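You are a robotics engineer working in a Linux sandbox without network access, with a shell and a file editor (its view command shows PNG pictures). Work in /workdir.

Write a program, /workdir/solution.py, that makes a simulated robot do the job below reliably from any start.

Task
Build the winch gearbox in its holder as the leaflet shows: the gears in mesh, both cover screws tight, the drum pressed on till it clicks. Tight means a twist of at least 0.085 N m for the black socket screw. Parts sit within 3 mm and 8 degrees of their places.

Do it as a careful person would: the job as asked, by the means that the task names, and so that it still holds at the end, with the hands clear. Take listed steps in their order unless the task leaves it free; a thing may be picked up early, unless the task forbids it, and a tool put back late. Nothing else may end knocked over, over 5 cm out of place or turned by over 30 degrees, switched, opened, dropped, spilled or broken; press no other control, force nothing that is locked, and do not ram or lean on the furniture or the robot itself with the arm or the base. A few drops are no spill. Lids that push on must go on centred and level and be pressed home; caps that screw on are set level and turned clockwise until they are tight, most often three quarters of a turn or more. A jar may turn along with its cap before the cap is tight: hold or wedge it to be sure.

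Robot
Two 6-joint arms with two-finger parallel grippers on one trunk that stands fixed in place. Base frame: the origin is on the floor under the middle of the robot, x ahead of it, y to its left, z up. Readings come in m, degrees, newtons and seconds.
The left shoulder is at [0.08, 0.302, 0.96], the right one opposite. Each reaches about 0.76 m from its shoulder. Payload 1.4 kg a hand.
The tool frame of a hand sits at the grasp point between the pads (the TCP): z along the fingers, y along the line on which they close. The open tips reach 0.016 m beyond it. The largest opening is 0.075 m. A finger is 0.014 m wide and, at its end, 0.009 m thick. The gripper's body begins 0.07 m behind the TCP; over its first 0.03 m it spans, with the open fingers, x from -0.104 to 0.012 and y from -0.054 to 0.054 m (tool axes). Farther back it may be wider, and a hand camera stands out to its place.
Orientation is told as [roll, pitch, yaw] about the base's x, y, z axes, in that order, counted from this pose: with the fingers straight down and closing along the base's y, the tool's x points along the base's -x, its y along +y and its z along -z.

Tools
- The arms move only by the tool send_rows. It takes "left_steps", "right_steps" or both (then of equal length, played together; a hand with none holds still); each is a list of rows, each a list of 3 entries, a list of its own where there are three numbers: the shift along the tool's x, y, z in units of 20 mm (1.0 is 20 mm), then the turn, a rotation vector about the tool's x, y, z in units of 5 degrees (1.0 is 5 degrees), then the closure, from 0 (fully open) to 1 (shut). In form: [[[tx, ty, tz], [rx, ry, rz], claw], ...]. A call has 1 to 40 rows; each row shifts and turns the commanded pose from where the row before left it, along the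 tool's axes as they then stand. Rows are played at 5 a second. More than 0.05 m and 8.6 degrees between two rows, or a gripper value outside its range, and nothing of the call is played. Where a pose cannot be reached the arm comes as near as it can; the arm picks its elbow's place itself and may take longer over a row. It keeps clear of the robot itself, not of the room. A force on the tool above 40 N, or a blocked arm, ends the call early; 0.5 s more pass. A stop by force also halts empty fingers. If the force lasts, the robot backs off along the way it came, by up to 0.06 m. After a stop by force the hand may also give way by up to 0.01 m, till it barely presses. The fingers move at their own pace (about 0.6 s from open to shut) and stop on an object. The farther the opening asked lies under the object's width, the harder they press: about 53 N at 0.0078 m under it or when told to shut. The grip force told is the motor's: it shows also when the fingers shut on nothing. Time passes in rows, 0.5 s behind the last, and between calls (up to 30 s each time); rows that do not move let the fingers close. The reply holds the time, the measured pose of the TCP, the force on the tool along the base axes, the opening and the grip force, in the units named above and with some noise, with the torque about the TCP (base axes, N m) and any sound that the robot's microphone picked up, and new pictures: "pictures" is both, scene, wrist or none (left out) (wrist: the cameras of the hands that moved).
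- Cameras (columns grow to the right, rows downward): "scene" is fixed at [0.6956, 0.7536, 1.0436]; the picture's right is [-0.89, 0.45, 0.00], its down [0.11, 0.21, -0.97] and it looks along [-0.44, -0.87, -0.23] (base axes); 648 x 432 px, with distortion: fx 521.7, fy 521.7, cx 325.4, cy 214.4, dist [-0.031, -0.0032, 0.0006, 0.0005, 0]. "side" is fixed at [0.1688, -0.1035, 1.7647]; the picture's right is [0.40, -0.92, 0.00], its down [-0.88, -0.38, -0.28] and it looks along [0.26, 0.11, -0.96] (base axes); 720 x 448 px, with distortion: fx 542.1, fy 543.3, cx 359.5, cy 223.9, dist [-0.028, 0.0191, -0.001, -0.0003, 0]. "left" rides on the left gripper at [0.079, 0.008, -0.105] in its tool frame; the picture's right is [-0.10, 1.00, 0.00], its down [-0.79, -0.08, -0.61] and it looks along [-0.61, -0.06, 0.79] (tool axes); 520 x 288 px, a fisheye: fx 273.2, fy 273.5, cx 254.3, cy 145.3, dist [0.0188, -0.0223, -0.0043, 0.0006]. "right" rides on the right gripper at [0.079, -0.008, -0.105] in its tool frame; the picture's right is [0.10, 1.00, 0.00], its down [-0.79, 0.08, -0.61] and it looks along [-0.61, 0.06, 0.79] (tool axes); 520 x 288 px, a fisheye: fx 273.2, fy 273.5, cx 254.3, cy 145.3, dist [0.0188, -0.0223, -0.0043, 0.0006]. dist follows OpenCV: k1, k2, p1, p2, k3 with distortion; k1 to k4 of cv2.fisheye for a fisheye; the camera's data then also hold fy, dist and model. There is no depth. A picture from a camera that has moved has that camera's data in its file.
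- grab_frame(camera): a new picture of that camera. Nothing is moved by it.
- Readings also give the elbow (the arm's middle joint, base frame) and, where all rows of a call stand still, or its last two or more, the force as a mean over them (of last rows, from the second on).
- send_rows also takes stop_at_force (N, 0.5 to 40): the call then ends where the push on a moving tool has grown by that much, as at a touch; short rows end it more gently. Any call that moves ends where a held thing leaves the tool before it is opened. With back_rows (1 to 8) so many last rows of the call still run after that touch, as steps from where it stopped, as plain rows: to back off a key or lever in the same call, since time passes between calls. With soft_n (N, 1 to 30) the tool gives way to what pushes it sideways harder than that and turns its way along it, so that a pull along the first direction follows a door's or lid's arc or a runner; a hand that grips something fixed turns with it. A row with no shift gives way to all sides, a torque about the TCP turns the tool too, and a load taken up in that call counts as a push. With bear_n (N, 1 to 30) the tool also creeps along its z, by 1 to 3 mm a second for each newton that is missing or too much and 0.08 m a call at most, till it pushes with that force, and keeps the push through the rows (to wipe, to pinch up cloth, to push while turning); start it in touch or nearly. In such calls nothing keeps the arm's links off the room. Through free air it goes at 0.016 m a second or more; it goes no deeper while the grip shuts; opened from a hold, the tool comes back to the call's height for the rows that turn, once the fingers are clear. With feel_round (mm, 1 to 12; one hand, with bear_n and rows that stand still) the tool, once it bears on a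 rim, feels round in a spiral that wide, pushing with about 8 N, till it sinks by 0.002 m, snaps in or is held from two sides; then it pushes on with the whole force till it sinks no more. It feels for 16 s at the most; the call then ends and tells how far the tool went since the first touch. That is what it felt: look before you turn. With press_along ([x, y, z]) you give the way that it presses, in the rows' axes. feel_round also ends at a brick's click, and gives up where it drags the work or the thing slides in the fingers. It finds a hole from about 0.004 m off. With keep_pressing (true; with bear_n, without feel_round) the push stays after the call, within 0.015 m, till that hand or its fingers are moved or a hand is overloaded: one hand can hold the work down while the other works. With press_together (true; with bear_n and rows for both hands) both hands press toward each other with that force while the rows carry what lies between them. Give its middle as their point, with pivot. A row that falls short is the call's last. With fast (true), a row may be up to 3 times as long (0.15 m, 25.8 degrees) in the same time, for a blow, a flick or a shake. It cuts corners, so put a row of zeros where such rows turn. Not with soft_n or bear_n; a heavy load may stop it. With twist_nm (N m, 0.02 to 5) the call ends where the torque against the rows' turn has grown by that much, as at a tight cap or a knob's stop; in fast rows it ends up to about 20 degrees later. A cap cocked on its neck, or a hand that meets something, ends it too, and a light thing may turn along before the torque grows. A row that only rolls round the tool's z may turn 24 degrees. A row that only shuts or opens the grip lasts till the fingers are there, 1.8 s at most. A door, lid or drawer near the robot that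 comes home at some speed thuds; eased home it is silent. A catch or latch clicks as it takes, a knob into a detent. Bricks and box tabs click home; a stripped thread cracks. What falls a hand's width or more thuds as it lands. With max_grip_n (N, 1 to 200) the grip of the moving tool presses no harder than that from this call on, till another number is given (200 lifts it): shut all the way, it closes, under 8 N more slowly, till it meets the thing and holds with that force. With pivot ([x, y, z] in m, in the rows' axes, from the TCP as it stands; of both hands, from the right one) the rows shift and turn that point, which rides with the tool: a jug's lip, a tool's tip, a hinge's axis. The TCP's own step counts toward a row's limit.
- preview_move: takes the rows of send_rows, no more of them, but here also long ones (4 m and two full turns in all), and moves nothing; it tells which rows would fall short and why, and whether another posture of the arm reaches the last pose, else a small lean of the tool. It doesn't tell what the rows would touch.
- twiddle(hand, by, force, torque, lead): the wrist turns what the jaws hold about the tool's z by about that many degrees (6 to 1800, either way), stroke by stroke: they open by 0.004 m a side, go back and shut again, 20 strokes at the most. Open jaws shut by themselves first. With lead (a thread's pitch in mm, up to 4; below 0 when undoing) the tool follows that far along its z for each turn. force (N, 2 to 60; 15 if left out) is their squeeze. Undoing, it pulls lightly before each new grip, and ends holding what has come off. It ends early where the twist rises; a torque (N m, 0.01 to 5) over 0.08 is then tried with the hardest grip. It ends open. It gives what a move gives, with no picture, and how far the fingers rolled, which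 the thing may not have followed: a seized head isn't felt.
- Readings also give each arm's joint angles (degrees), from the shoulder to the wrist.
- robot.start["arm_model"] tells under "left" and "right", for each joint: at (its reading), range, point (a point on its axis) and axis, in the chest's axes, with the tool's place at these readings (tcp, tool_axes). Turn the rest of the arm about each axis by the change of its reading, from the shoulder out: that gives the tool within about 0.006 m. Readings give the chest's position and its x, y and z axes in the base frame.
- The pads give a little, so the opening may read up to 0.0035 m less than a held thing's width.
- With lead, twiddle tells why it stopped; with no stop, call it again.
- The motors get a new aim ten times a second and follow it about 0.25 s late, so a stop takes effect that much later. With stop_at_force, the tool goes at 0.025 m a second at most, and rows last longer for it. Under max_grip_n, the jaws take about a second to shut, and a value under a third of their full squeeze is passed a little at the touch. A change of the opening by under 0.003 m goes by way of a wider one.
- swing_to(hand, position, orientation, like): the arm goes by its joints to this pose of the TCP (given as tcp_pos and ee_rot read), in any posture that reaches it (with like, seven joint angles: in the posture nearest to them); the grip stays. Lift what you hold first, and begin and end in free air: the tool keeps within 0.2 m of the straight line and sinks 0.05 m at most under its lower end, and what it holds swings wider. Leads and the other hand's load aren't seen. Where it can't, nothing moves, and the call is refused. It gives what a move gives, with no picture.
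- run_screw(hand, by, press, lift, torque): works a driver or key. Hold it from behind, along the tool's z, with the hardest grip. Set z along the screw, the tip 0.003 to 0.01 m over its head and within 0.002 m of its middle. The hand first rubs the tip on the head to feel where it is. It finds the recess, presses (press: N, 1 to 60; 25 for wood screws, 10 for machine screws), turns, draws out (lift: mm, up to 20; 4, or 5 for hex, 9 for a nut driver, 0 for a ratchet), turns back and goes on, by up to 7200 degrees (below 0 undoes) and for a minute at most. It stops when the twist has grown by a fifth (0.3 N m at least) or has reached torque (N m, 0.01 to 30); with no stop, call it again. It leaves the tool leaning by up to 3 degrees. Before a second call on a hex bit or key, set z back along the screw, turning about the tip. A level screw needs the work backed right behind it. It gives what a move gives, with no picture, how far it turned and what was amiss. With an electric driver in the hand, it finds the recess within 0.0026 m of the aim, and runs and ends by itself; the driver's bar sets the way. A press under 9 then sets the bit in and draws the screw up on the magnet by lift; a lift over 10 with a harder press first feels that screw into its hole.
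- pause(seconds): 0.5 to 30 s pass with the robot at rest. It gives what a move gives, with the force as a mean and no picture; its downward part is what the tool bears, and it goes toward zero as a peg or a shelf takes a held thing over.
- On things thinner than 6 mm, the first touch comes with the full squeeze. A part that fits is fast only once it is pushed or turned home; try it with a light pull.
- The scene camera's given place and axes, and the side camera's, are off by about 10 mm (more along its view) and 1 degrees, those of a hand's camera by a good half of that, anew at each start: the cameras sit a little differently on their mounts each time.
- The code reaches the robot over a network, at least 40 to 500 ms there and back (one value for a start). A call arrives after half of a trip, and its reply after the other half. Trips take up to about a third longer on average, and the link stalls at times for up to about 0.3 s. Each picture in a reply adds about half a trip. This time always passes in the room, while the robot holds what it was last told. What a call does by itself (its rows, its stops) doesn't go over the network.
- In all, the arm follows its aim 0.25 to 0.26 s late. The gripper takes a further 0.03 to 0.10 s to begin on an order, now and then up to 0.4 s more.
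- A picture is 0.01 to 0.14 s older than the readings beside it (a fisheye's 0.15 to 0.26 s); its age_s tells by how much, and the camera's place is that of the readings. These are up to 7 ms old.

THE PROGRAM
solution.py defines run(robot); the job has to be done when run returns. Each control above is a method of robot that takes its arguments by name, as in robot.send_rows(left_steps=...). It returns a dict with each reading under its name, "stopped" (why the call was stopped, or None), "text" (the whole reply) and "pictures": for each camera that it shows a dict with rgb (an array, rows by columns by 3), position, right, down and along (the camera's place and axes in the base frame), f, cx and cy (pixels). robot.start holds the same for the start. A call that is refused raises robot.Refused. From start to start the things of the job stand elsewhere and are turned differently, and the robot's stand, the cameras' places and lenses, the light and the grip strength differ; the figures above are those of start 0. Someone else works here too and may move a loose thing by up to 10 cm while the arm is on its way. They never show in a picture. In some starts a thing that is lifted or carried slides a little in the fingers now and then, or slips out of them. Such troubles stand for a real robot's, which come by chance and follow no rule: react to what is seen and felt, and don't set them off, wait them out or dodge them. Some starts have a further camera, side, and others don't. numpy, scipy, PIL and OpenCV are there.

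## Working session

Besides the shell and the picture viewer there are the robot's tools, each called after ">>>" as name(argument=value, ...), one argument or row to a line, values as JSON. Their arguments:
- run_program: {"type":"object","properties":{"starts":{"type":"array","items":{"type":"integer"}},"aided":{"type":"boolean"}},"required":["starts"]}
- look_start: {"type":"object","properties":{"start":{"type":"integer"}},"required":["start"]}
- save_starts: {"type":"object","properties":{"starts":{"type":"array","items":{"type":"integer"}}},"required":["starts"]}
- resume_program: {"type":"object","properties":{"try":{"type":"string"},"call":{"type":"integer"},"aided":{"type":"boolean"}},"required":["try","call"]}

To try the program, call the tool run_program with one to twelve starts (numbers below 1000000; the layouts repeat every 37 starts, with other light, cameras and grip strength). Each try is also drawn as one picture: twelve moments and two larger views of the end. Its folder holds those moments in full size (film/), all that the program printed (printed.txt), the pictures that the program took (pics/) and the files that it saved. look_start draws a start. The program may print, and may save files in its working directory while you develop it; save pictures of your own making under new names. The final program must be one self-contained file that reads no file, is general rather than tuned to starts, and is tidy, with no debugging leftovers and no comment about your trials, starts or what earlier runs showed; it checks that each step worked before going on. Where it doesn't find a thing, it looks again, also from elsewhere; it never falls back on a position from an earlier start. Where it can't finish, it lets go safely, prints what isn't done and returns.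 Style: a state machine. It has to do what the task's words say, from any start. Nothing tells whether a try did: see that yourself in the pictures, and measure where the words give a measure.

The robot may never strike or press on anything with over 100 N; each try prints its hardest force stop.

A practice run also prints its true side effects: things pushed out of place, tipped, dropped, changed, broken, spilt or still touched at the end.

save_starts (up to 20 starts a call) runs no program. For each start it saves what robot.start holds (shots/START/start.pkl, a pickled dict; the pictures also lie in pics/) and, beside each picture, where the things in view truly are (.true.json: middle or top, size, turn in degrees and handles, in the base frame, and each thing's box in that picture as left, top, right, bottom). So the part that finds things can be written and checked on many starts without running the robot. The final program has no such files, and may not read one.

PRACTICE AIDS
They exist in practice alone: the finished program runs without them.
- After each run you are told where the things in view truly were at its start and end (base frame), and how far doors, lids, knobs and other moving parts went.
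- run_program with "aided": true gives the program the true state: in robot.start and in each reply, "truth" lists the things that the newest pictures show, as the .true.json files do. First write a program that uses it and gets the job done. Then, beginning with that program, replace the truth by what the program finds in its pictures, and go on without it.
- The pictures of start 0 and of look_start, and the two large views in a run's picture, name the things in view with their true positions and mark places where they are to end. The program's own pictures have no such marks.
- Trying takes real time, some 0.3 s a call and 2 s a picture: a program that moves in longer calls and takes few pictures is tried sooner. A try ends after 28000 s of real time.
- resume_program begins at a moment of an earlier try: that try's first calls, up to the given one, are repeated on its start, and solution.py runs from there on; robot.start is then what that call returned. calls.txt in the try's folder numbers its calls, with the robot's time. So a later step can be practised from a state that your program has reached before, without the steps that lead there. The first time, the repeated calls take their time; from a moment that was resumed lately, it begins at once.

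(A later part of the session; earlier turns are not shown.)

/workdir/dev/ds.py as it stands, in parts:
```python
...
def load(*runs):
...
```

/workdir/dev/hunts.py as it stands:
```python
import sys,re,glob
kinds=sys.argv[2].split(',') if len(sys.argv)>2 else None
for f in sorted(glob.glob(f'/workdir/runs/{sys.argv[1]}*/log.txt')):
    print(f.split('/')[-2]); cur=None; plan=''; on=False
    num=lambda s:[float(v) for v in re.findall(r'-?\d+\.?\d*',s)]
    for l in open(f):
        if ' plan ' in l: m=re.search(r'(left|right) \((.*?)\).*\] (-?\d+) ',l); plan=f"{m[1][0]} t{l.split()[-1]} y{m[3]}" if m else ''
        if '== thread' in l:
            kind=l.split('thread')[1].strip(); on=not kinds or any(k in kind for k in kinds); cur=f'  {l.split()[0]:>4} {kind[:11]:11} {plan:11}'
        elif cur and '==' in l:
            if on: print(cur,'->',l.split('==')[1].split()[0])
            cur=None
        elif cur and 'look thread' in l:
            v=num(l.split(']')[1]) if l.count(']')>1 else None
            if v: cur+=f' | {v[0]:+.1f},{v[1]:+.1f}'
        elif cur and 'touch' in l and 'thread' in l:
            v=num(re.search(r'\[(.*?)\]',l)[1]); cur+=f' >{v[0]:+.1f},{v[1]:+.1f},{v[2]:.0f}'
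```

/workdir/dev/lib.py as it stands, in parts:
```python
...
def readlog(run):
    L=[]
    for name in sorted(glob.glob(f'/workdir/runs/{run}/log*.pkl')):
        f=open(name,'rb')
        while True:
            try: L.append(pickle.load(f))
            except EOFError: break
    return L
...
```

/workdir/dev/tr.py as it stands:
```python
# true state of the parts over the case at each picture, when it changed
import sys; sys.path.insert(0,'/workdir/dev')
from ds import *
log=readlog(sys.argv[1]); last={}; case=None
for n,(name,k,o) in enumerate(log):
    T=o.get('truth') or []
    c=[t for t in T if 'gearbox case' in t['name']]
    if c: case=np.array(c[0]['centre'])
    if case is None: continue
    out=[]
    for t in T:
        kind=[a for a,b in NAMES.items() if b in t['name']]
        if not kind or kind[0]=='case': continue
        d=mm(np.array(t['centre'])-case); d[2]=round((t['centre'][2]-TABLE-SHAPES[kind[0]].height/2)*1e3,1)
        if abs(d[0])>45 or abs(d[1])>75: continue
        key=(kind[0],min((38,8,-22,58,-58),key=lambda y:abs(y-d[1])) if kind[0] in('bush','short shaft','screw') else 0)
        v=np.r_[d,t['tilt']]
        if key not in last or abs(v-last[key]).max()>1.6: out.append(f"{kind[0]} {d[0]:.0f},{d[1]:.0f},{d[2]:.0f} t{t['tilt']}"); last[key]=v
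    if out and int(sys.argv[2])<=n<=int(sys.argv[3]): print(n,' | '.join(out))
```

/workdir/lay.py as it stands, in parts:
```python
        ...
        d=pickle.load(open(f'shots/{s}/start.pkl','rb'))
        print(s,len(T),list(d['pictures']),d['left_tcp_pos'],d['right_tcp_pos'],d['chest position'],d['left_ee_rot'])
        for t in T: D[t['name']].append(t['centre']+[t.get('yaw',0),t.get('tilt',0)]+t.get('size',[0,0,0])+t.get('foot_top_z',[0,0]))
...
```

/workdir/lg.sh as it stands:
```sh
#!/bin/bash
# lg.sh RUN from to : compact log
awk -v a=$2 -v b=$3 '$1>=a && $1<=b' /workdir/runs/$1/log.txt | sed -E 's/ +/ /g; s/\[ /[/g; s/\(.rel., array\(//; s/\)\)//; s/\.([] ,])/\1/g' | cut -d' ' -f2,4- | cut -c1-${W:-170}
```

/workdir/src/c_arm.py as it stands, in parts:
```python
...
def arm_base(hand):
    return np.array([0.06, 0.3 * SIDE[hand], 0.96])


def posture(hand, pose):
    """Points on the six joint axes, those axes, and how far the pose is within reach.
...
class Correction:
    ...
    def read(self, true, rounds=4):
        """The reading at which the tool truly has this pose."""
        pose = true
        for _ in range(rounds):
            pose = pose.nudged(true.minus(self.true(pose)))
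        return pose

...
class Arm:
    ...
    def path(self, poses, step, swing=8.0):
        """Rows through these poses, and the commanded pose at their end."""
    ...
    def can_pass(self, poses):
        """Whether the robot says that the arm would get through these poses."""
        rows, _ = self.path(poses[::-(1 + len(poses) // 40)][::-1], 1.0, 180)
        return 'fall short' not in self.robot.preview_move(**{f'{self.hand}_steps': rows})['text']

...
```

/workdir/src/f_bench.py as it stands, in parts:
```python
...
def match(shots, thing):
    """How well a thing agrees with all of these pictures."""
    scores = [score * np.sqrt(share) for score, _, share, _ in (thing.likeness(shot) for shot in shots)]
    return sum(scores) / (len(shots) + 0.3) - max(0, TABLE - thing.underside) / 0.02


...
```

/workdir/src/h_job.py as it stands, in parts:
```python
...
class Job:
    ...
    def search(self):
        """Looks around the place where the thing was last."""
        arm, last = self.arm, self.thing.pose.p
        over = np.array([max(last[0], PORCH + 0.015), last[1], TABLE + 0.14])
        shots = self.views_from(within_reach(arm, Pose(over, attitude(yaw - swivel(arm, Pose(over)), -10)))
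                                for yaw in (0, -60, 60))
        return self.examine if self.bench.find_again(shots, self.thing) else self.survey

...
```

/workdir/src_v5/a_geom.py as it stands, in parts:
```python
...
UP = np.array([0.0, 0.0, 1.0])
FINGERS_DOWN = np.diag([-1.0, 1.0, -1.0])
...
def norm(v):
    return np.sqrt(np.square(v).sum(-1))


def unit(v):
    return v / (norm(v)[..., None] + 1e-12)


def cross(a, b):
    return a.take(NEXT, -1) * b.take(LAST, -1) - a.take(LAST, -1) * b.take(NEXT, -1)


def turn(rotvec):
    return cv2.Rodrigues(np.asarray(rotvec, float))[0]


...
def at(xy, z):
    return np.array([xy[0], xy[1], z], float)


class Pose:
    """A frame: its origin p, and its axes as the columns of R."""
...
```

```bash
cd /workdir; python3 dev/hunts.py 036 | cut -c1-190 | grep -v "^ *[0-9]* [a-z ]* [lr] t[-0-9]* y[-0-9]* *| [^|]* -> seat"; python3 dev/tr.py 036_start8 100 330 | cut -c1-200 | head -60
```

```text
036_start16
    81 bush        l t25 y-48  | -0.1,+2.3 | +0.7,+0.2 >+0.6,+0.9,9 -> seat
    98 short shaft l t8 y-84   | -0.1,+2.5 | +0.3,+1.7 >-0.3,+1.8,22 | -0.7,+1.3 >-0.3,+0.5,8 -> seat
   149 spacer      r t15 y12   | +0.5,-1.0 | +0.5,-1.2 -> seat
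   169 orange gear r t8 y96    | +0.8,-0.4 | -2.3,-0.0 | -1.1,-0.7 -> seat
   193 pinion      l t15 y-84  | +0.1,+1.0 | -0.2,+0.3 | -2.6,-0.3 | -0.5,+0.8 -> seat
   233 blue gear   r t8 y72    | +1.7,-0.5 | +0.2,+0.8 -> seat
   272 cover       r t8 y90    | -0.1,-1.0 | +1.3,+1.0 | +0.1,+0.6 | +0.5,-1.0 | -0.3,+0.5 | -1.1,-1.5 -> seat
   432 drum        l t8 y-36   | +0.9,+0.6 -> press
036_start23
    45 bush        l t0 y-84   | +1.2,-0.0 >+0.6,+0.2,15 | +0.6,+0.0 >+1.5,-0.1,14 -> seat
    67 bush        l t8 y-12   | -0.7,+1.2 >-0.4,+0.5,15 | -0.4,+0.2 >+0.3,-0.3,9 -> seat
   119 short shaft l t15 y-48  | +1.6,+2.2 | +0.7,+0.4 >+1.1,+0.1,8 -> seat
   136 long shaft  l t20 y-48  | +0.4,+1.4 >+1.0,+1.7,21 | -0.6,+1.8 >+0.7,+0.6,7 -> seat
   298 screw       r t8 y36    | -0.2,+0.9 >+0.3,+1.0,48 | -0.2,-0.5 >+0.0,-0.6,41 -> seat
   400 drum        r t8 y36    | +0.4,-0.4 | +0.3,-0.5 -> press
036_start27
    45 bush        l t0 y-84   | +0.9,+0.9 >+0.9,+0.3,15 | -0.2,-0.4 >+0.4,-0.1,15 -> seat
    87 bush        l t8 y-60   | +0.6,+0.0 >+0.7,+0.7,14 | -0.3,+0.9 >+0.2,+0.1,14 -> seat
   125 short shaft l t15 y-60  | +1.6,+1.3 | +0.2,+0.9 >+0.4,+1.0,8 -> seat
   159 spacer      r t15 y12   | -0.9,-0.5 | -0.1,+0.3 -> seat
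036_start8
    45 bush        l t0 y-84   | +1.0,+1.1 >+0.9,+1.4,15 | +0.3,+0.9 >+0.4,+0.4,9 -> seat
    93 bush        l t8 y-60   | +0.7,+0.8 >+1.2,+0.4,15 | +0.0,-0.7 >+0.3,-0.1,15 -> seat
   135 short shaft l t8 y-48   | +1.2,+0.6 >+1.6,+0.7,22 | -1.0,+1.6 >+0.0,+1.2,8 -> seat
   212 orange gear r t15 y96   | +2.3,-0.2 | -0.3,-0.9 -> seat
   276 cover       l t12 y-90  | +0.0,+0.0 | -0.8,-0.7 | -0.5,-0.7 | -0.6,+0.1 | -1.2,+2.0 | -1.0,+1.7 -> seat
101 bush 0,7,14 t2
103 bush -1,8,9 t3
104 bush -1,8,8 t0
114 short shaft 0,37,34 t1
116 short shaft 1,38,26 t0
118 short shaft 1,39,8 t0
134 short shaft 0,9,34 t1
136 short shaft 1,8,26 t0
138 short shaft 1,9,22 t0
139 short shaft -1,9,26 t0
141 short shaft 0,9,8 t0
152 long shaft -1,-22,36 t0
154 long shaft -1,-21,24 t0
156 long shaft 0,-21,8 t0
182 spacer 0,-22,80 t0
184 spacer 0,-21,68 t0
186 spacer 1,-22,64 t0
187 spacer 0,-21,58 t0
188 long shaft 1,-21,8 t3 | spacer 1,-21,22 t0
189 long shaft 0,-22,8 t0
211 orange gear 2,7,75 t1
213 orange gear 2,8,54 t0
215 orange gear 0,7,53 t0
217 orange gear 0,8,48 t0
218 orange gear 0,8,42 t0
219 short shaft -1,8,8 t2 | orange gear -1,7,25 t0
220 orange gear -1,7,22 t0
233 pinion -1,36,66 t0
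235 pinion 0,38,56 t0
237 pinion 0,38,47 t0
238 pinion 0,38,42 t0
239 short shaft 0,39,8 t2 | pinion 0,39,26 t0
240 pinion 0,39,22 t0
241 short shaft 1,39,8 t0
251 blue gear -1,-21,92 t1
253 blue gear -1,-22,68 t0
255 blue gear 0,-23,62 t0
256 blue gear 0,-22,58 t0
257 blue gear 1,-21,40 t3
258 long shaft -1,-23,8 t3 | spacer -1,-22,22 t0 | blue gear -2,-23,42 t3
259 blue gear -1,-24,40 t3
260 blue gear 0,-23,42 t3
261 long shaft 0,-22,8 t1 | blue gear 0,-22,38 t3
262 blue gear -1,-23,42 t3
263 blue gear -1,-23,36 t3
264 long shaft 0,-24,8 t4 | spacer 0,-23,22 t3 | blue gear 0,-24,30 t3
265 spacer -1,-23,22 t0 | blue gear -1,-23,30 t0
275 cover -1,-2,80 t1
277 cover 0,0,69 t0
279 bush 0,-22,9 t6 | short shaft -1,8,8 t0 | long shaft 1,-26,8 t9 | spacer 0,-24,22 t7 | orange gear -1,8,23 t2 | blue gear 1,-26,32 t7 | cover 4,-5,65 t1
280 bush 0,-22,8 t0 | long shaft 0,-23,8 t3 | spacer 0,-23,22 t0 | orange gear -1,8,22 t0 | blue gear 0,-23,30 t0 | cover -1,-1,69 t0
282 bush 0,-22,9 t6 | long shaft 2,-25,8 t9 | spacer 1,-24,22 t6 | orange gear 0,8,23 t2 | blue gear 2,-25,32 t6 | cover 3,-5,64 t1
283 bush 0,-22,8 t0 | long shaft 1,-23,8 t3 | spacer 0,-23,22 t0 | orange gear -1,8,22 t0 | blue gear 1,-23,30 t0 | cover -1,-1,69 t0
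285 bush 0,-22,9 t5 | long shaft 2,-25,8 t8 | spacer 1,-24,22 t5 | orange gear 0,8,23 t2 | blue gear 2,-25,32 t5 | cover 2,-3,65 t1
286 bush 0,-22,8 t0 | short shaft -1,9,8 t2 | long shaft 1,-23,8 t3 | spacer 1,-23,22 t0 | orange gear -1,9,22 t0 | blue gear 1,-23,30 t0 | cover -1,0,70 t0
288 bush 0,-22,9 t4 | long shaft 2,-25,8 t8 | spacer 1,-24,22 t4 | blue gear 2,-25,32 t4 | cover 2,-2,65 t1
289 bush 0,-22,8 t1 | long shaft 1,-24,8 t4 | spacer 1,-23,22 t1 | blue gear 1,-24,32 t1 | cover -1,2,70 t0
293 bush 0,-23,10 t11 | short shaft -1,8,8 t0 | long shaft 3,-27,7 t15 | spacer 2,-25,24 t12 | blue gear 3,-27,32 t12 | cover 5,-5,64 t2
294 bush 1,-22,11 t23 | short shaft 0,9,8 t2 | long shaft 8,-27,5 t28 | spacer 5,-25,24 t24 | blue gear 9,-27,32 t25 | cover 15,-7,60 t4
295 bush 2,-22,13 t37 | long shaft 12,-26,3 t41 | spacer 9,-25,24 t36 | blue gear 15,-27,30 t35 | cover 21,-6,54 t5
```

```bash
cd /workdir && W=170 ./lg.sh 036_start8 265 300; python3 - <<'EOF'
import sys; sys.path.insert(0,'/workdir/dev')
from ds import *
log=readlog('036_start8')
for n in range(275,296):
    o=log[n][2]
    print(n, o.get('left_joint angles'), o.get('left_tcp_pos'), o.get('left_ee_rot'), o.get('left_wrist_torque'))
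EOF
```

```text
265 let_go set_opening 2 [-0.4, -1.5, 30.9] F [-2 2 1] w 55.10 
265 == inspect blue gear
266 rise shift 8 [279.9 16 817.6] F [-1 0 -2] w 55.10 
267 look inspect [0.1 0.6 -0.6] 
267 see_case [280.1 39.9 740 ] d [0 0 0.1 -0 0.5 -0 ] share 0.62 
267 inspect [279.8 17.1 770.9] d [0.2 -0.3 -0 -0.3 -0.3 0.4] share 0.51 ([0.279, 0.027, 0.775], 0, 57.0)
267 likeness 0.84
267 == choose cover
267 plan cover [378.5 -78.4 750 ] left (-90, 12, 0) 68.00 goal [280.1 39.9 782 ] -90 step 9.41 tilt 12
267 == approach cover
268 travel move 12 [375 -93.5 784.1] F [-0 0 1] w 68.10 
269 look approach [-0.9 1.2 -2.3] 
269 see_thing [378.3 -78.4 750 ] d [0 -0 -0.1 -0.2 -0 -0 ] share 0.72 ([0.378, -0.068, 0.753], 0, -105.0)
269 likeness 0.94
269 == grip cover
270 descend move 3 [374.4 -93.3 774.7] F [0 -1 1] w 68.10 
271 look grip [0.5 0.3 0 ] 
271 see_thing [378.3 -78.4 750 ] d [0 -0 0.1 0 0.1 -0 ] share 0.67 ([0.378, -0.068, 0.753], 0, -105.0)
271 likeness 0.94
272 descend move 3 [374.5 -93 769.2] F [0 0 1] w 68.10 
273 close_on set_opening 2 [374.5 -94.1 768.5] F [0 -0 2] w 53.40 
274 look close_on [0.3 0.6 -0.3] 
274 close_on [378.6 -78.6 750 ] d [0 -0.1 0.1 -0.1 0.3 -0 ] share 0.74 ([0.379, -0.068, 0.753], 0, -105.0)
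274 == carry cover
275 travel move 17 [0 , -1.7, 80.8] F [-1 -1 0] w 53.40 
276 look carry [-0.6 -0.5 -0.7] 
276 see_case [280 39.9 740 ] d [0 0 0.1 -0.1 -0 0 ] share 0.48 
276 == thread cover
277 hover move 8 [0 , -0.2, 69.7] F [1 0 1] w 53.40 
278 look thread [0 0.1 -0.1] [0 0 69.4]
279 passes sink touch 5 [3.5, -4.4, 64.1] F [-1 0 7] w 53.40 
280 hover move 13 [-0.7, -0.4, 68.7] F [-0 0 0] w 53.40 
281 look thread [-0.1 -0.3 0.1] [-0.8 -0.7 68.7]
282 passes sink touch 5 [2.7, -5.1, 64.2] F [-0 0 5] w 53.40 
283 hover move 12 [-0.3, -0.7, 68.7] F [-1 -1 2] w 53.40 
284 look thread [-0.2 0 0.1] [-0.5 -0.7 68.8]
285 passes sink touch 5 [2.1, -3 , 65.1] F [0 1 2] w 53.40 STOP 
286 hover move 11 [-0.8, 0.1, 70.2] F [-0 -0 2] w 53.40 
287 look thread [0.2 0.1 -0 ] [-0.6 0.1 70.2]
288 passes sink touch 7 [1.3, -2.4, 65.6] F [-0 -1 3] w 53.40 STOP 
289 hover move 11 [-1.1, 2.1, 70.1] F [-0 0 2] w 53.40 
290 look thread [-0.1 -0.2 -0.3] [-1.2 2 69.9]
291 hover move 9 [-0.9, 1.6, 69.1] F [-1 2 1] w 53.40 
292 look thread [-0.1 0.2 0.1] [-1 1.7 69.3]
293 passes sink touch 6 [3.9, -5.4, 63.4] F [0 -0 6] w 53.40 
294 passes sink touch 5 [12.4, -7.6, 58.4] F [2 1 12] w 53.40 
294 == seat cover
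295 passes sink touch 9 [299.6 32.2 793.7] F [-1 2 6] w 53.40 STOP 
296 passes sink touch 5 [300 32.5 793.6] F [-1 2 6] w 53.40 STOP 
297 hop move 11 [8.5, -3.3, 56.7] F [2 -1 -0] w 53.40 
298 passes sink touch 8 [8.1, -3.9, 53.3] F [1 -0 3] w 53.40 STOP 
299 passes sink touch 5 [8.3, -3.9, 52.7] F [0 -0 5] w 53.40 STOP 
300 hop move 6 [0.3, -0.4, 55.8] F [1 -1 -1] w 53.40 
275 [51.4, 22.3, 0.0, 109.6, 39.4, 83.0, -34.6] [0.278, 0.0344, 0.8403] [-0.8, -11.1, -86.5] [-0.01, 0.01, 0.01]
276 [51.4, 22.3, 0.0, 109.6, 39.4, 83.0, -34.6] [0.2779, 0.0345, 0.8402] [-0.8, -11.1, -86.5] [0.03, 0.08, 0.0]
277 [51.1, 23.1, 0.0, 111.3, 36.7, 82.9, -34.8] [0.2784, 0.0363, 0.8298] [-0.7, -11.4, -86.4] [0.04, 0.01, -0.01]
278 [51.1, 23.1, 0.0, 111.3, 36.7, 82.9, -34.8] [0.2784, 0.0364, 0.8297] [-0.7, -11.3, -86.4] [0.03, 0.06, 0.01]
279 [51.0, 23.7, 0.0, 111.8, 34.4, 82.7, -34.9] [0.2817, 0.0322, 0.8246] [-0.1, -12.5, -86.6] [-0.03, 0.01, 0.02]
280 [51.2, 22.9, 0.0, 111.7, 36.2, 82.7, -34.9] [0.2776, 0.0361, 0.829] [-0.7, -11.7, -86.6] [0.01, 0.06, -0.01]
281 [51.2, 22.9, 0.0, 111.7, 36.2, 82.7, -34.9] [0.2776, 0.0361, 0.8289] [-0.7, -11.6, -86.6] [-0.02, 0.01, 0.01]
282 [51.2, 23.4, 0.0, 112.2, 34.1, 82.7, -34.9] [0.2809, 0.0319, 0.8246] [0.0, -12.6, -86.7] [-0.04, 0.02, 0.02]
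283 [51.1, 22.8, 0.0, 111.9, 36.0, 82.7, -34.9] [0.2781, 0.0361, 0.829] [-0.6, -11.8, -86.5] [-0.02, 0.01, 0.0]
284 [51.1, 22.8, 0.0, 111.9, 36.0, 82.7, -34.9] [0.2781, 0.0361, 0.829] [-0.6, -11.8, -86.5] [0.01, 0.01, 0.01]
285 [51.0, 23.0, 0.0, 112.5, 34.2, 82.7, -34.9] [0.2805, 0.0339, 0.8254] [0.0, -12.6, -86.6] [-0.05, 0.0, 0.0]
286 [51.2, 22.8, 0.0, 111.5, 36.8, 83.0, -34.9] [0.2778, 0.0367, 0.8303] [-0.6, -11.3, -86.5] [0.04, 0.05, 0.0]
287 [51.2, 22.8, 0.0, 111.5, 36.8, 83.0, -34.9] [0.2778, 0.0367, 0.8303] [-0.6, -11.3, -86.5] [0.0, 0.03, 0.0]
288 [51.2, 23.2, 0.0, 112.2, 34.8, 83.0, -34.9] [0.2795, 0.0344, 0.8258] [-0.1, -12.1, -86.7] [-0.05, 0.0, -0.02]
289 [51.1, 22.8, 0.0, 111.6, 36.9, 83.0, -34.9] [0.2773, 0.0386, 0.8302] [-0.7, -11.1, -86.5] [0.01, 0.03, 0.01]
290 [51.1, 22.8, 0.0, 111.6, 36.9, 83.0, -34.9] [0.2773, 0.0387, 0.8302] [-0.7, -11.1, -86.5] [0.03, 0.05, 0.04]
291 [51.1, 23.0, 0.0, 111.5, 37.0, 83.0, -34.9] [0.2776, 0.0383, 0.8294] [-0.8, -11.0, -86.5] [0.03, 0.02, 0.03]
292 [51.1, 23.0, 0.0, 111.5, 37.0, 83.0, -34.9] [0.2776, 0.0383, 0.8295] [-0.8, -11.0, -86.5] [0.0, 0.02, 0.03]
293 [51.2, 23.4, 0.0, 112.4, 33.4, 83.1, -34.9] [0.2821, 0.0315, 0.8239] [0.6, -12.8, -86.8] [-0.08, 0.04, 0.0]
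294 [51.1, 24.0, 0.0, 113.0, 30.6, 84.4, -35.1] [0.2901, 0.0293, 0.8189] [2.7, -13.3, -87.1] [-0.15, 0.01, 0.01]
295 [50.9, 24.6, 0.0, 113.6, 28.4, 85.7, -35.5] [0.2967, 0.0292, 0.8141] [4.5, -13.4, -87.5] [-0.12, 0.02, -0.02]
```

```bash
cd /workdir
cat > dev/pecks.py <<'EOF'
import sys,re,glob,os; sys.path.insert(0,'/workdir/dev')
from ds import *
R=[]
def reading(o,h):
    a,b,c=(turn(v) for v in np.diag(np.radians(o[h+'_ee_rot']))); return Pose(o[h+'_tcp_pos'],c@b@a@FINGERS_DOWN)
for d in sorted(sum((glob.glob(f'/workdir/runs/{r}_start*') for r in sys.argv[1:]),[])):
    run=os.path.basename(d)
    try: log=readlog(run)
    except Exception as e: print(run,e); continue
    kind=state=None; lines=open(d+'/log.txt').read().split('\n')
    for i,l in enumerate(lines):
        m=re.match(r' *(\d+) +[\d.]+ == (\w+) (.*)',l)
        if m: state,kind=m[2],m[3]; continue
        m=re.match(r' *(\d+) +[\d.]+ +(\w*) (\w+) touch (\d+) ',l)
        if not m or state not in('thread','seat'): continue
        n=int(m[1])
        if n>=len(log): continue
        name,k,o=log[n]
        if name!='send_rows': continue
        h='left' if 'left_steps' in k else 'right'; rows=k[h+'_steps']; p=log[n-1][2]
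        a,b=reading(p,h),reading(o,h); depth=norm(np.sum([r[0] for r in rows],0))*.02
        row=re.search(r'stopped in row (\d+)',o['text']); 
        nxt=next((x for x in lines[i+1:] if 'STOP stopped' not in x),'')
        R.append(dict(run=run,n=n,kind=kind,state=state,h=h,a=(a.p,a.R),b=(b.p,b.R),depth=depth,rows=len(rows),stop=int(row[1]) if row else 0,
          q0=p[h+'_joint angles'],q1=o[h+'_joint angles'],F0=p[h+'_wrist_force'],F1=o[h+'_wrist_force'],miss='hover' in nxt or 'hop' in nxt,who=m[2]))
pickle.dump(R,open('/workdir/v/pecks.pkl','wb')); print(len(R))
EOF
python3 dev/pecks.py 034 035 036 && cat > /tmp/p2.py <<'EOF'
import sys; sys.path.insert(0,'/workdir/dev')
from ds import *
R=pickle.load(open('/workdir/v/pecks.pkl','rb'))
G={}
for r in R:
    if r['kind'] not in ('spacer','orange gear','pinion','blue gear','cover','drum') or r['state']!='thread' or not r['miss']: continue
    a,b=Pose(*r['a']),Pose(*r['b']); pts,ax,_=posture(r['h'],a); out=unit(at(a.p-arm_base(r['h']),0)); tan=cross(UP,out)
    d=(b.p-a.p)*1e3; lever=[-cross(ax[i],a.p-pts[i])[2]*1e3 for i in (1,2,3,4)]
    G.setdefault((r['run'],r['kind']),[]).append([d@out,d@tan,-d[2],r['depth']*1e3,r['stop']>0,r['F1'][2]-r['F0'][2],*lever,a.tilt,r['q0'][3],r['q0'][6]])
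print('rad tan down depth stop dF | r2 r3 r4 r5 tilt elbow roll')
for k,v in G.items(): print(k[0][:3],k[0][9:],k[1][:6],len(v),np.round(np.mean(v,0),1).tolist())
EOF
python3 /tmp/p2.py
```

```text
547
rad tan down depth stop dF | r2 r3 r4 r5 tilt elbow roll
034 83 orange 3 [-1.7, -2.7, 3.9, 39.0, 1.0, 1.2, 323.1, 200.8, -14.8, -33.0, 2.2, 107.5, -52.5]
034 85 orange 1 [1.7, -0.5, 0.7, 36.2, 1.0, -0.1, 465.5, 245.2, -4.1, -14.0, 8.3, 56.2, -31.0]
035 77 spacer 1 [1.4, 0.6, 3.1, 7.2, 1.0, -1.0, 442.6, 257.1, 15.2, 6.2, 13.5, 75.5, 21.7]
035 77 orange 1 [-0.8, -0.9, 3.4, 7.6, 1.0, -0.2, 463.9, 248.2, -0.5, -11.1, 9.9, 58.7, -45.1]
035 77 blue g 13 [1.9, 0.1, 4.2, 9.1, 0.8, 1.7, 393.7, 219.6, -17.9, 3.6, 6.5, 82.2, -18.5]
035 77 cover 4 [-0.3, 0.2, 4.2, 7.9, 0.2, 4.5, 393.1, 201.3, -39.9, 30.0, -1.2, 74.1, -45.6]
035 77 drum 1 [0.3, 0.3, 2.7, 6.4, 1.0, 2.1, 441.7, 243.6, -3.0, 1.6, 9.7, 67.2, -1.5]
035 81 drum 1 [-0.5, -0.5, 4.8, 8.9, 1.0, 1.7, 298.2, 204.3, -14.0, -1.2, 7.1, 113.0, -0.2]
035 84 cover 1 [1.2, -1.6, 2.6, 6.6, 1.0, -0.2, 411.5, 226.6, -14.4, -18.3, 5.6, 76.5, -37.2]
036 16 spacer 1 [2.7, 0.5, 1.4, 6.1, 1.0, 1.4, 439.0, 258.7, 19.4, 2.7, 15.0, 79.1, 34.1]
036 16 orange 1 [1.3, 1.3, 3.0, 6.9, 1.0, 2.4, 460.2, 241.5, -7.7, -11.4, 8.6, 56.8, -44.5]
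036 16 pinion 2 [3.3, -0.5, 4.0, 7.8, 0.5, 2.8, 369.2, 245.8, 26.0, -0.4, 17.0, 105.2, -50.9]
036 16 blue g 1 [-0.4, -0.1, 1.3, 5.7, 1.0, 1.5, 441.1, 237.4, -8.5, -5.8, 8.5, 66.1, -23.8]
036 16 cover 5 [-0.2, 0.0, 4.6, 8.8, 0.6, 2.6, 443.5, 239.7, -7.1, -10.1, 8.8, 65.1, -40.5]
036 23 drum 1 [0.1, -0.6, 4.1, 6.9, 1.0, -2.2, 403.3, 219.8, -21.1, -5.7, 5.5, 77.0, 1.9]
036 27 spacer 1 [0.8, -0.4, 4.6, 6.5, 0.0, 0.6, 306.5, 241.4, 33.0, -1.6, 18.4, 123.8, 22.8]
036 8 cover 4 [4.2, 0.0, 4.4, 7.7, 0.5, 3.0, 322.1, 219.2, 2.4, 4.2, 11.5, 111.6, -34.9]
```

```bash
cd /workdir && cat dev/replay.py dev/shots.py dev/ds.py | head -120; cat src/b_shot.py | sed -n 1,140p
```

```text
import sys,os,pickle,numpy as np
run=sys.argv[1]; d=f'/workdir/runs/{run}'
import glob; LOG=[]
for name in sorted(glob.glob(d+'/log*.pkl')):
    f=open(name,'rb')
    while True:
        try: LOG.append(pickle.load(f))
        except EOFError: break
os.makedirs('/tmp/rp_'+run,exist_ok=True); os.chdir('/tmp/rp_'+run)
G={'__name__':'sol'}; exec(compile(open(d+'/solution.py').read(),'sol','exec'),G)
class R:
    class Refused(Exception): pass
    start=LOG[0][2]; i=0
    def __getattr__(s,n):
        def f(**k):
            s.i+=1; assert LOG[s.i][0]==n,(s.i,n); return LOG[s.i][2]
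        return f
G['previews']=lambda r:None
r=R(); out=[]; look=G['Arm'].look; P=lambda p: p and (p.p.copy(),p.R.copy())
def lk(self,picture=None):
    s=look(self,picture); J=G['JOB']; who=[sys._getframe(i).f_code.co_name for i in (1,2,3)]
    if picture is None:
        pl=J.plan
        out.append(dict(n=r.i,who=who,hand=self.hand,rgb=s.rgb.astype(np.uint8),focal=s.focal,centre=s.centre,dist=s.dist,pose=P(s.pose),tool=P(s.tool),hidden=np.packbits(s.hidden),located=s.located,width=self.width,
            truth=LOG[r.i][2].get('truth'),kind=J.thing and J.thing.kind,thing=J.thing and P(J.thing.pose),held=P(J.held),case=P(J.bench.case),step=pl and pl.step and tuple(pl.step),level=sys._getframe(1).f_locals.get('level')))
    return s
fa=G['Bench'].find_again; finds=[]
def fa2(self,shots,lost):
    T=lambda ts:[(t.kind,P(t.pose)) for t in ts if t is not lost]
    finds.append(dict(n=r.i,count=len(shots),kind=lost.kind,was=P(lost.pose),loose=T(self.loose),fitted=T(self.fitted),case=P(self.case),block=P(self.block),rest=P(self.rest),ground=self.ground,mat=self.mat,bare=self.bare))
    return fa(self,shots,lost)
G['Bench'].find_again=fa2
G['Arm'].look=lk; G['show']=lambda *a,**k:None
G['run'](r); pickle.dump(dict(shots=out,finds=finds,truth0=LOG[0][2].get('truth')),open(f'/workdir/v/ds_{run}.pkl','wb')); print(run,len(out),r.i,len(LOG))
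import sys; sys.path.insert(0,'/workdir/dev')
from ds import *
ims=[]
for a in sys.argv[1:]:
    run,ns=a.split(':'); S=load(run)
    for n in map(int,ns.split(',')):
        s=[s for s in S if s.n==n][0]; P=[]
        if s.thing is not None:
            p=s.tool@s.held if s.held is not None else s.thing; P.append((p@SHAPES[s.kind].outline(p.inv()@s.pose.p)[0][::2],(255,255,0)))
        im=overlay(s,P,1.15); cv2.putText(im,f'{run[9:]} {n} {s.who[0]} {s.kind} {"" if s.located else "UNLOC"}',(2,14),0,.5,(255,255,255)); ims.append(im)
sv('/workdir/v/a.png',tile(ims,3))
from lib import *
NAMES={'bush':'bush','short shaft':'short steel','long shaft':'long steel','spacer':'spacer','orange gear':'orange','pinion':'pinion','blue gear':'blue','cover':'gearbox cover','screw':'socket screw','drum':'drum','case':'gearbox case'}
def load(*runs):
    out=[]
    for run in runs:
        D=pickle.load(open(f'/workdir/v/ds_{run}.pkl','rb')); S=[]
        for d in D['shots']:
            s=Shot.__new__(Shot); s.__dict__=dict(d); s.rgb=d['rgb'].astype(np.float32); s.hidden=np.unpackbits(d['hidden']).reshape(288,520)>0; s.mat_colour=np.array([62.,104,92]); s.run=run
            for k in ('pose','tool','thing','held','case'): setattr(s,k,d[k] and Pose(*d[k]))
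            s.step=d['step'] and Step(*d['step']); S.append(s)
        c0=[np.array(t['centre'])-s.case.p for s in S for t in s.truth or [] if 'gearbox case' in t['name'] and s.case]
        shift=at(np.mean(c0[:12],0),0)
        for s in S: s.shift=shift
        out+=S
    return out
def true_of(s,kind,near):
    c=[t for t in s.truth or [] if NAMES[kind] in t['name']]
    if not c: return None
    t=min(c,key=lambda t:norm(np.array(t['centre'])-s.shift-near))
    return np.array(t['centre'])-s.shift-UP*(SHAPES[kind].height/2), t['tilt']
def mm(v): return np.round(np.asarray(v)*1e3,1)
# --------------------------------------------------------------------------
# Pictures
# --------------------------------------------------------------------------

def sample(image, uv):
    return cv2.remap(image, uv[..., 0].astype(np.float32), uv[..., 1].astype(np.float32),
                     cv2.INTER_CUBIC, borderMode=cv2.BORDER_REPLICATE)


def disc(radius):
    return cv2.getStructuringElement(cv2.MORPH_ELLIPSE, (2 * radius + 1,) * 2)


def grown(mask, radius):
    change = cv2.dilate if radius > 0 else cv2.erode
    return change(mask.astype(np.uint8), disc(abs(radius))) > 0


def camera_pose(picture):
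    u, _, v = np.linalg.svd(np.array([picture['right'], picture['down'], picture['along']]).T)
    return Pose(picture['position'], u @ v)


class Shot:
    """A picture of a hand camera, with its fisheye lens and its place."""

    def __init__(self, picture, pose):
        self.rgb = picture['rgb'].astype(np.float32)
        self.focal = np.array([picture['f'], picture.get('fy', picture['f'])])
        self.centre = np.array([picture['cx'], picture['cy']])
        self.dist = np.array(picture['dist'], float)
        self.pose = pose
        self.tool = None
        self.located = False
        self.hidden = np.zeros(self.rgb.shape[:2], bool)
        self.mat_colour = np.array([62.0, 104.0, 92.0])

    def labels(self):
        mat = mat_mask(self.rgb) & ~self.hidden
        if mat.sum() > 3000:
            self.mat_colour = np.median(self.rgb[mat], 0)
        return colour_labels(self.rgb, self.mat_colour)

    def coloured(self, names, crop=np.s_[:]):
        return np.array([name in names for name in COLOURS])[self.labels[crop]] & ~self.hidden[crop]

    def bend(self, theta):
        k, t = self.dist, theta * theta
        return 1 + t * (k[0] + t * (k[1] + t * (k[2] + t * k[3])))

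    def project(self, points):
        local = (np.asarray(points) - self.pose.p) @ self.pose.R
        r = norm(local[..., :2]) + 1e-12
        theta = np.minimum(np.arctan2(r, local[..., 2]), 1.4)
        return local[..., :2] * (theta * self.bend(theta) / r)[..., None] * self.focal + self.centre

    def rays(self, uv):
        """Directions in the camera's own axes."""
        m = (np.asarray(uv, float) - self.centre) / self.focal
        theta = r = norm(m) + 1e-12
        for _ in range(6):
            theta = r / self.bend(theta)
        return np.concatenate([m * (np.sin(theta) / r)[..., None], np.cos(theta)[..., None]], -1)

    def on_level(self, uv, z):
        d = self.rays(uv) @ self.pose.R.T
        return self.pose.p + d * ((z - self.pose.p[2]) / np.minimum(d[..., 2], -0.02))[..., None]

    def shows(self, uv, margin=3):
        """Which pixels lie in the picture and not behind the gripper."""
        h, w = self.hidden.shape
        u, v = np.rint(uv[..., 0]).astype(int), np.rint(uv[..., 1]).astype(int)
        inside = (u >= margin) & (u < w - margin) & (v >= margin) & (v < h - margin)
        return inside & ~self.hidden[np.clip(v, 0, h - 1), np.clip(u, 0, w - 1)]

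    def paint(self, solids):
        """Mask of convex solids, each given by points on it."""
        mask = np.zeros(self.hidden.shape, np.uint8)
        for points in solids:
            hull = cv2.convexHull(np.rint(self.project(points) * 8).astype(np.int32))
            cv2.fillConvexPoly(mask, hull, 1, shift=3)
        return mask > 0

    def across(self, points, tangents):
        """Pixels of points on edges, and the directions across those edges."""
        uv = self.project(points)
        along = unit(self.project(points + tangents * 1e-4) - uv)
        return uv, np.c_[along[:, 1], -along[:, 0]]

    def edges(self, uv, normals, reach, image=None, sign=0):
        """Offset along each normal to the clearest edge within reach, and its contrast."""
        image = self.rgb if image is None else image
        t = np.arange(-reach - 1, reach + 1.01, 0.5)
        line = uv[:, None] + normals[:, None] * t[None, :, None]
        aside = np.c_[-normals[:, 1], normals[:, 0]][:, None]
        strip = sum(sample(image, line + aside * a) for a in (-0.8, 0, 0.8)) / 3
        step = (strip[:, 2:] - strip[:, :-2]).reshape(len(uv), len(t) - 2, -1)
        size = norm(step) * (step.sum(2) * np.reshape(sign, (-1, 1)) >= 0)
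        i = np.argmax(size[:, 1:-1] * np.exp(-(t[2:-2] / reach) ** 2 / 2), 1) + 1
        a, b, c = (size[np.arange(len(i)), i + k] for k in (-1, 0, 1))
        peak = np.clip((a - c) / np.minimum(a - 2 * b + c, -1e-6), -1, 1) / 4
        return t[1:-1][i] + peak, b * (b >= a) * (b >= c)


def mat_mask(rgb):
    r, g, b = cv2.split(cv2.GaussianBlur(rgb, (0, 0), 1.0) + 2)
    return (g > 1.15 * r) & (g > 0.93 * b) & (g > 30) & (b > 0.55 * g)


# Colours relative to the mat's: log of red over green, log of blue over green, log of the
# brightness; then how much each of these varies.
COLOURS = {
    'mat': (0.03, 0.00, 0.00, 0.08, 0.04, 0.35),
    'table': (0.62, -0.14, 0.40, 0.07, 0.06, 0.35),
    'beech': (0.69, -0.31, 0.25, 0.06, 0.08, 0.45),
    'glass': (0.26, 0.12, 0.12, 0.07, 0.035, 0.20),
    'white': (0.46, 0.07, 0.55, 0.07, 0.05, 0.50),
    'grey': (0.46, 0.17, -0.25, 0.07, 0.06, 0.25),
    'black': (0.30, 0.12, -1.30, 0.25, 0.15, 0.42),
    'bronze': (0.75, -0.70, -0.10, 0.13, 0.28, 0.60),
    'orange': (1.07, -0.60, 0.00, 0.12, 0.25, 0.50),
    'red': (1.45, 0.07, -0.10, 0.20, 0.10, 0.50),
    'blue': (0.05, 0.80, 0.00, 0.14, 0.15, 0.50),
    'purple': (0.69, 0.66, 0.30, 0.10, 0.17, 0.45),
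}


def colour_labels(rgb, mat_colour):
    """For each pixel, the number of the likeliest of COLOURS."""
    r, g, b = cv2.split(np.log((cv2.GaussianBlur(rgb, (0, 0), 0.7) + 3) / np.float32(mat_colour + 3)))
    features = (r - g, b - g, (r + g + b) / 3)
    costs = [sum(((f - c[k]) / c[k + 3]) ** 2 + 2 * np.log(c[k + 3]) for k, f in enumerate(features))
             for c in COLOURS.values()]
    return np.argmin(costs, 0).astype(np.uint8)


def grid_points(shot):
    """Pixels on the mat's lines, and the directions across those lines."""
    on_mat = grown(mat_mask(shot.rgb) & ~shot.hidden, -3)
```

```bash
cd /workdir && sed -i "s/s.step=d\['step'\] and Step(\*d\['step'\])/s.step=d['step'] and Step(*(('fit',)+tuple(d['step']))[-5:])/" dev/ds.py && ls v/ds_* && (time (for r in 036_start27 036_start8 036_start16 036_start23 035_start76 035_start77 035_start81 035_start84; do echo $r; done | xargs -P2 -n1 python3 dev/replay.py)) 2>&1 | tail -12; grep -n "plan screw\|TROUBLE\|found\|   case" runs/036_start27/log.txt | cut -c1-420
```

```text
v/ds_027_start2.pkl
v/ds_028_start2.pkl
v/ds_028_start29.pkl
v/ds_030_start2.pkl
v/ds_030_start29.pkl
v/ds_031_start2.pkl
v/ds_032_start1.pkl
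v/ds_033_start41.pkl
v/ds_033_start42.pkl
v/ds_033_start46.pkl
v/ds_033_start50.pkl
v/ds_034_start83.pkl
tighten: the fingers stand 0 mm apart on the screw
tighten: the fingers stand 0 mm apart on the screw
tighten: the fingers stand 0 mm apart on the screw
tighten: the fingers stand 0 mm apart on the screw
tighten: the fingers stand 0 mm apart on the screw
not done: the screw
not done: the drum
035_start84 132 528 529

real	5m40.273s
user	10m51.091s
sys	0m7.446s
21:  35  104.3    case [320.2 -99.8 740. ] 0.03 block [511.4 -24.1 740. ] cover [ 523 -222  750] long shaft [512  -7 748] short shaft [515  61 748] short shaft [513  27 748] blue gear [ 368 -251  740] orange gear [338  58 740] drum [ 397 -117  740] screw [ 513 -154  740] bush [434 144 740] screw [ 296 -246  740] bush [518 129 740] pinion [591 -14 740] bush [248  18 740] spacer [ 230 -192  740]
407: 242  633.6 !! TROUBLE the cover is not where it was
417: 249  658.4    found cover [ 525.4 -222.3  753. ] 0 0 ([0.536, -0.222, 0.753], 0, -88.0) examine
427: 253  677.5    found cover [ 525.2 -221.8  753. ] 0 0 ([0.536, -0.222, 0.753], 0, -88.0) choose
486: 284  770.0    plan screw [ 296.1 -246.3  740. ] right (12, 8, 0) 24.00 goal [319.6 -41.5 782. ] 48 step 10.30  tilt 8
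517: 299  806.0    plan screw [ 512.9 -154.3  740. ] right (-84, 8, 0) 24.00 goal [ 319.9 -158.   782. ] 24 step 7.87 BLIND tilt 8
524: 304  830.1 !! TROUBLE the screw is not where it was
542: 333  913.8    case [ 319.8 -100.   740. ] 0.11 block [509.8 -22.3 740. ] drum [ 397 -118  740] screw~ [241 -38 743]
554: 338  940.3    found screw [248.  -37.5 744.8] 173 75 ([0.258, -0.037, 0.744], 76, -84.0) choose
556: 338  940.3    plan screw [240.4 -36.5 742.7] right (0, 8, 0) 24.00 goal [433.   67.  742.7] 15 ASIDE -0.74 BLIND tilt 8
559: 339  940.3    plan screw [240.4 -36.5 742.7] right (-30, 20, 0) 33.60 goal [433.    3.  741.2] 120 ASIDE 1.05 BLIND tilt -28
562: 340  940.3    plan screw [240.4 -36.5 742.7] left (30, 20, 0) 33.60 goal [369.   35.  741.2] 45 ASIDE 0.38 BLIND tilt -28
566: 342  959.9 !! TROUBLE no way was found to take the screw
584: 371 1052.7    case [ 319.8 -100.   740. ] 0.11 block [509.8 -22.1 740. ] drum [ 397 -117  740] screw~ [241 -37 743]
595: 375 1072.8    found screw [248.  -37.6 744.8] 175 75 ([0.258, -0.037, 0.744], 76, -84.0) choose
597: 375 1072.8    plan screw [240.3 -36.9 742.7] right (0, 8, 0) 24.00 goal [433.   67.  742.7] 15 ASIDE -1.80 BLIND tilt 8
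600: 376 1072.8    plan screw [240.3 -36.9 742.7] right (-30, 20, 0) 33.60 goal [433.    3.  741.2] 120 ASIDE 0.79 BLIND tilt -28
603: 377 1072.8    plan screw [240.3 -36.9 742.7] left (30, 20, 0) 33.60 goal [369.   35.  741.2] 45 ASIDE 0.40 BLIND tilt -28
607: 379 1091.5 !! TROUBLE no way was found to take the screw
625: 408 1184.3    case [ 319.8 -100.   740. ] 0.11 block [509.7 -22.6 740. ] drum [ 398 -116  740] screw~ [241 -37 743]
636: 412 1203.3    found screw [247.8 -37.6 744.8] 173 75 ([0.258, -0.037, 0.744], 76, -84.0) choose
638: 412 1203.3    plan screw [240.2 -36.6 742.7] right (0, 8, 0) 24.00 goal [433.   67.  742.7] 15 ASIDE -0.86 BLIND tilt 8
641: 413 1203.3    plan screw [240.2 -36.6 742.7] right (-30, 20, 0) 33.60 goal [433.    3.  741.2] 120 ASIDE 1.05 BLIND tilt -28
644: 414 1203.3    plan screw [240.2 -36.6 742.7] left (30, 20, 0) 33.60 goal [369.   35.  741.2] 45 ASIDE 0.38 BLIND tilt -28
648: 416 1223.2 !! TROUBLE no way was found to take the screw
666: 445 1316.5    case [ 319.8 -100.   740. ] 0.11 block [509.8 -22.  740. ] drum [ 397 -117  740] screw~ [241 -37 743]
677: 449 1336.1    found screw [248.2 -37.6 744.8] 173 75 ([0.258, -0.037, 0.744], 76, -84.0) choose
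679: 449 1336.1    plan screw [240.5 -36.6 742.7] right (0, 8, 0) 24.00 goal [433.   67.  742.7] 15 ASIDE -1.10 BLIND tilt 8
682: 450 1336.1    plan screw [240.5 -36.6 742.7] right (-30, 20, 0) 33.60 goal [433.    3.  741.2] 120 ASIDE 0.80 BLIND tilt -28
685: 451 1336.1    plan screw [240.5 -36.6 742.7] left (30, 20, 0) 33.60 goal [369.   35.  741.2] 45 ASIDE 0.39 BLIND tilt -28
689: 453 1355.2    plan screw [240.5 -36.6 742.7] left (30, 20, 0) 33.60 goal [369.   35.  741.2] 45 ASIDE 0.39 BLIND tilt -28
```

```bash
cd /workdir && W=200 ./lg.sh 036_start27 238 256; python3 - <<'EOF'
import sys; sys.path.insert(0,'/workdir/dev')
from ds import *
log=readlog('036_start27')
for n,(name,k,o) in enumerate(log):
    if name=='preview_move' and n<345: print(n, list(k), len(list(k.values())[0]), o['text'][:420].replace('\n',' | '))
print(log[338][2]['right_tcp_pos'], log[338][2]['left_tcp_pos'])
EOF
python3 dev/shots.py 036_start27:242,252,253 036_start8:267,276,281
```

```text
238 let_go set_opening 2 [-0.5, -0.7, 30.9] F [0 -0 1] w 55.40 
238 == inspect blue gear
239 rise shift 8 [319.2 -122.1 817.2] F [1 0 -2] w 55.40 
240 look inspect [-0.3 0.2 -0.4] 
240 see_case [319.6 -99.5 740 ] d [0 -0 -0 -0.1 0 -0 ] share 0.55 
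240 inspect [319.7 -121.8 769.8] d [0.2 -0.1 -0 -0.1 -0.3 -0.7] share 0.57 ([0.329, -0.122, 0.775], 0, -178.0)
240 likeness 0.86
240 == choose cover
240 plan cover [523.2 -222.4 750 ] right (90, 8, 0) 68.00 goal [319.6 -99.5 782 ] 90 step 9.89 tilt 8
240 == approach cover
241 travel move 22 [523.7 -240.1 783.8] F [0 -0 2] w 68.00 
242 look approach [-0.6 0.3 0.8] 
242 see_thing [526 -222.3 750 ] d [-0 -0 0.3 2.9 0.1 -0 ] share 0.40 ([0.536, -0.222, 0.753], 0, -88.0)
242 !! TROUBLE the cover is not where it was
242 == recover cover
243 recover set_opening 2 [522.9 -239.8 784.4] F [-0 -1 1] w 68.00 
243 == search cover
244 travel move 26 [470.6 -239.8 878.8] F [-0 -0 1] w 75.20 
245 look views_from [-1.8 -0.5 0.5] 
246 travel move 20 [521.3 -225.6 876 ] F [2 1 -1] w 75.20 
247 look views_from [-3 -0.3 -0 ] 
248 travel move 34 [492.7 -227.7 881.2] F [7 2 0] w 75.20 
249 look views_from [-1.7 0.1 -1 ] 
249 found cover [525.4 -222.3 753 ] 0 0 ([0.536, -0.222, 0.753], 0, -88.0) examine
249 == examine cover
250 travel move 34 [519.5 -224.8 809.5] F [4 0 -1] w 75.20 
251 look views_from [-1.1 -0.1 0.9] 
252 travel move 16 [525.7 -225.8 805 ] F [8 1 -0] w 75.20 
253 look views_from [-2.9 -0.4 -0.3] 
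253 see_thing [524.7 -222.1 750 ] d [0 -0 -0.1 -0.1 -0.2 0 ] share 0.51 ([0.536, -0.222, 0.753], 0, -88.0)
253 likeness 0.87
253 see_thing [525.2 -221.8 750 ] d [-0 0 0.5 0.5 0.3 -0 ] share 0.46 ([0.536, -0.222, 0.753], 0, -88.0)
253 likeness 0.86
253 found cover [525.2 -221.8 753 ] 0 0 ([0.536, -0.222, 0.753], 0, -88.0) choose
253 == choose cover
253 plan cover [525.2 -221.8 750 ] right (-90, 8, 0) 68.00 goal [425 43 740] 105 ASIDE 5.11 tilt 8
253 == approach cover
254 travel move 34 [525.3 -238.3 784.6] F [-3 -0 1] w 68.10 
255 look approach [-1.3 0.6 1.3] 
255 see_thing [528.1 -222.3 750 ] d [0 0 -0.3 2.8 -0.5 -0 ] share 0.50 ([0.536, -0.222, 0.753], 0, -88.0)
255 likeness 0.91
255 == grip cover
256 descend move 5 [528.4 -239.1 774.7] F [1 1 1] w 68.10 
60 ['right_steps'] 24 every row is in reach
150 ['right_steps'] 16 every row is in reach
339 ['right_steps'] 20 right hand would fall short: row 20 (row 20: the arm would meet the robot's body; short by 0.047 m and 0.0 degrees; no clear posture reaches the last pose from here)
340 ['right_steps'] 16 right hand would fall short: row 14, 15, 16 (row 14: the arm would meet the robot's body; short by 0.005 m and 0.0 degrees; no clear posture reaches the last pose from here; it does with the tool turned by [-11.0, 8.0, 5.0] degrees about the base axes)
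342 ['left_steps'] 27 left hand would fall short: row 26, 27 (row 26: the arm would meet the robot's body; short by 0.006 m and 0.0 degrees; no clear posture reaches the last pose from here; it does with the tool turned by [13.0, 4.0, -5.0] degrees about the base axes)
[0.2582, -0.0337, 0.8264] [0.248, 0.4397, 0.9517]Traceback (most recent call last):
  File "/workdir/dev/shots.py", line 7, in <module>
    s=[s for s in S if s.n==n][0]; P=[]
      ~~~~~~~~~~~~~~~~~~~~~~~~^^^
IndexError: list index out of range
```

View /workdir/v/a.png

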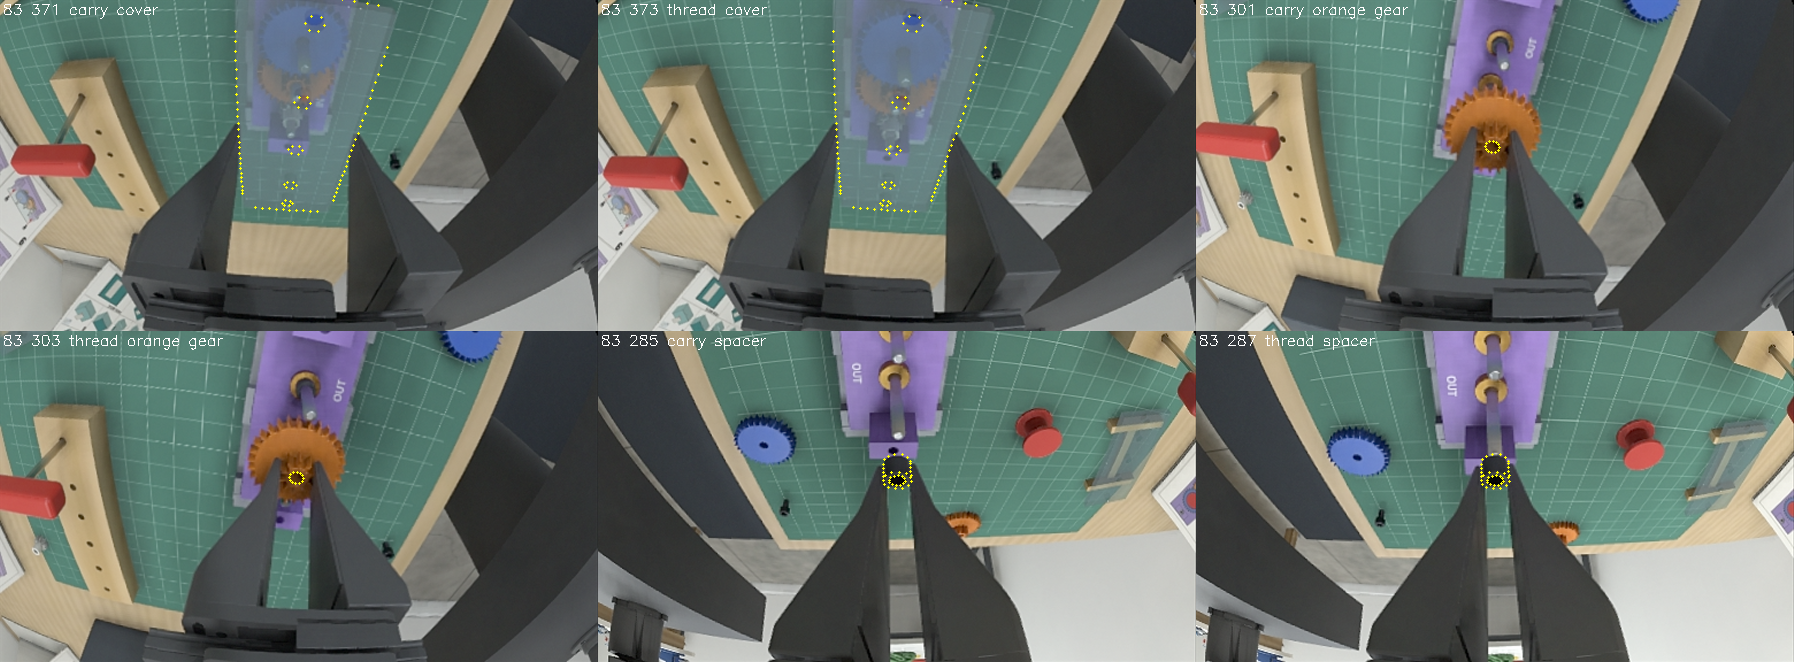

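```bash
cd /workdir && python3 dev/shots.py 036_start27:242,251,255 036_start8:267,276,281
```

```text
(no output)
```

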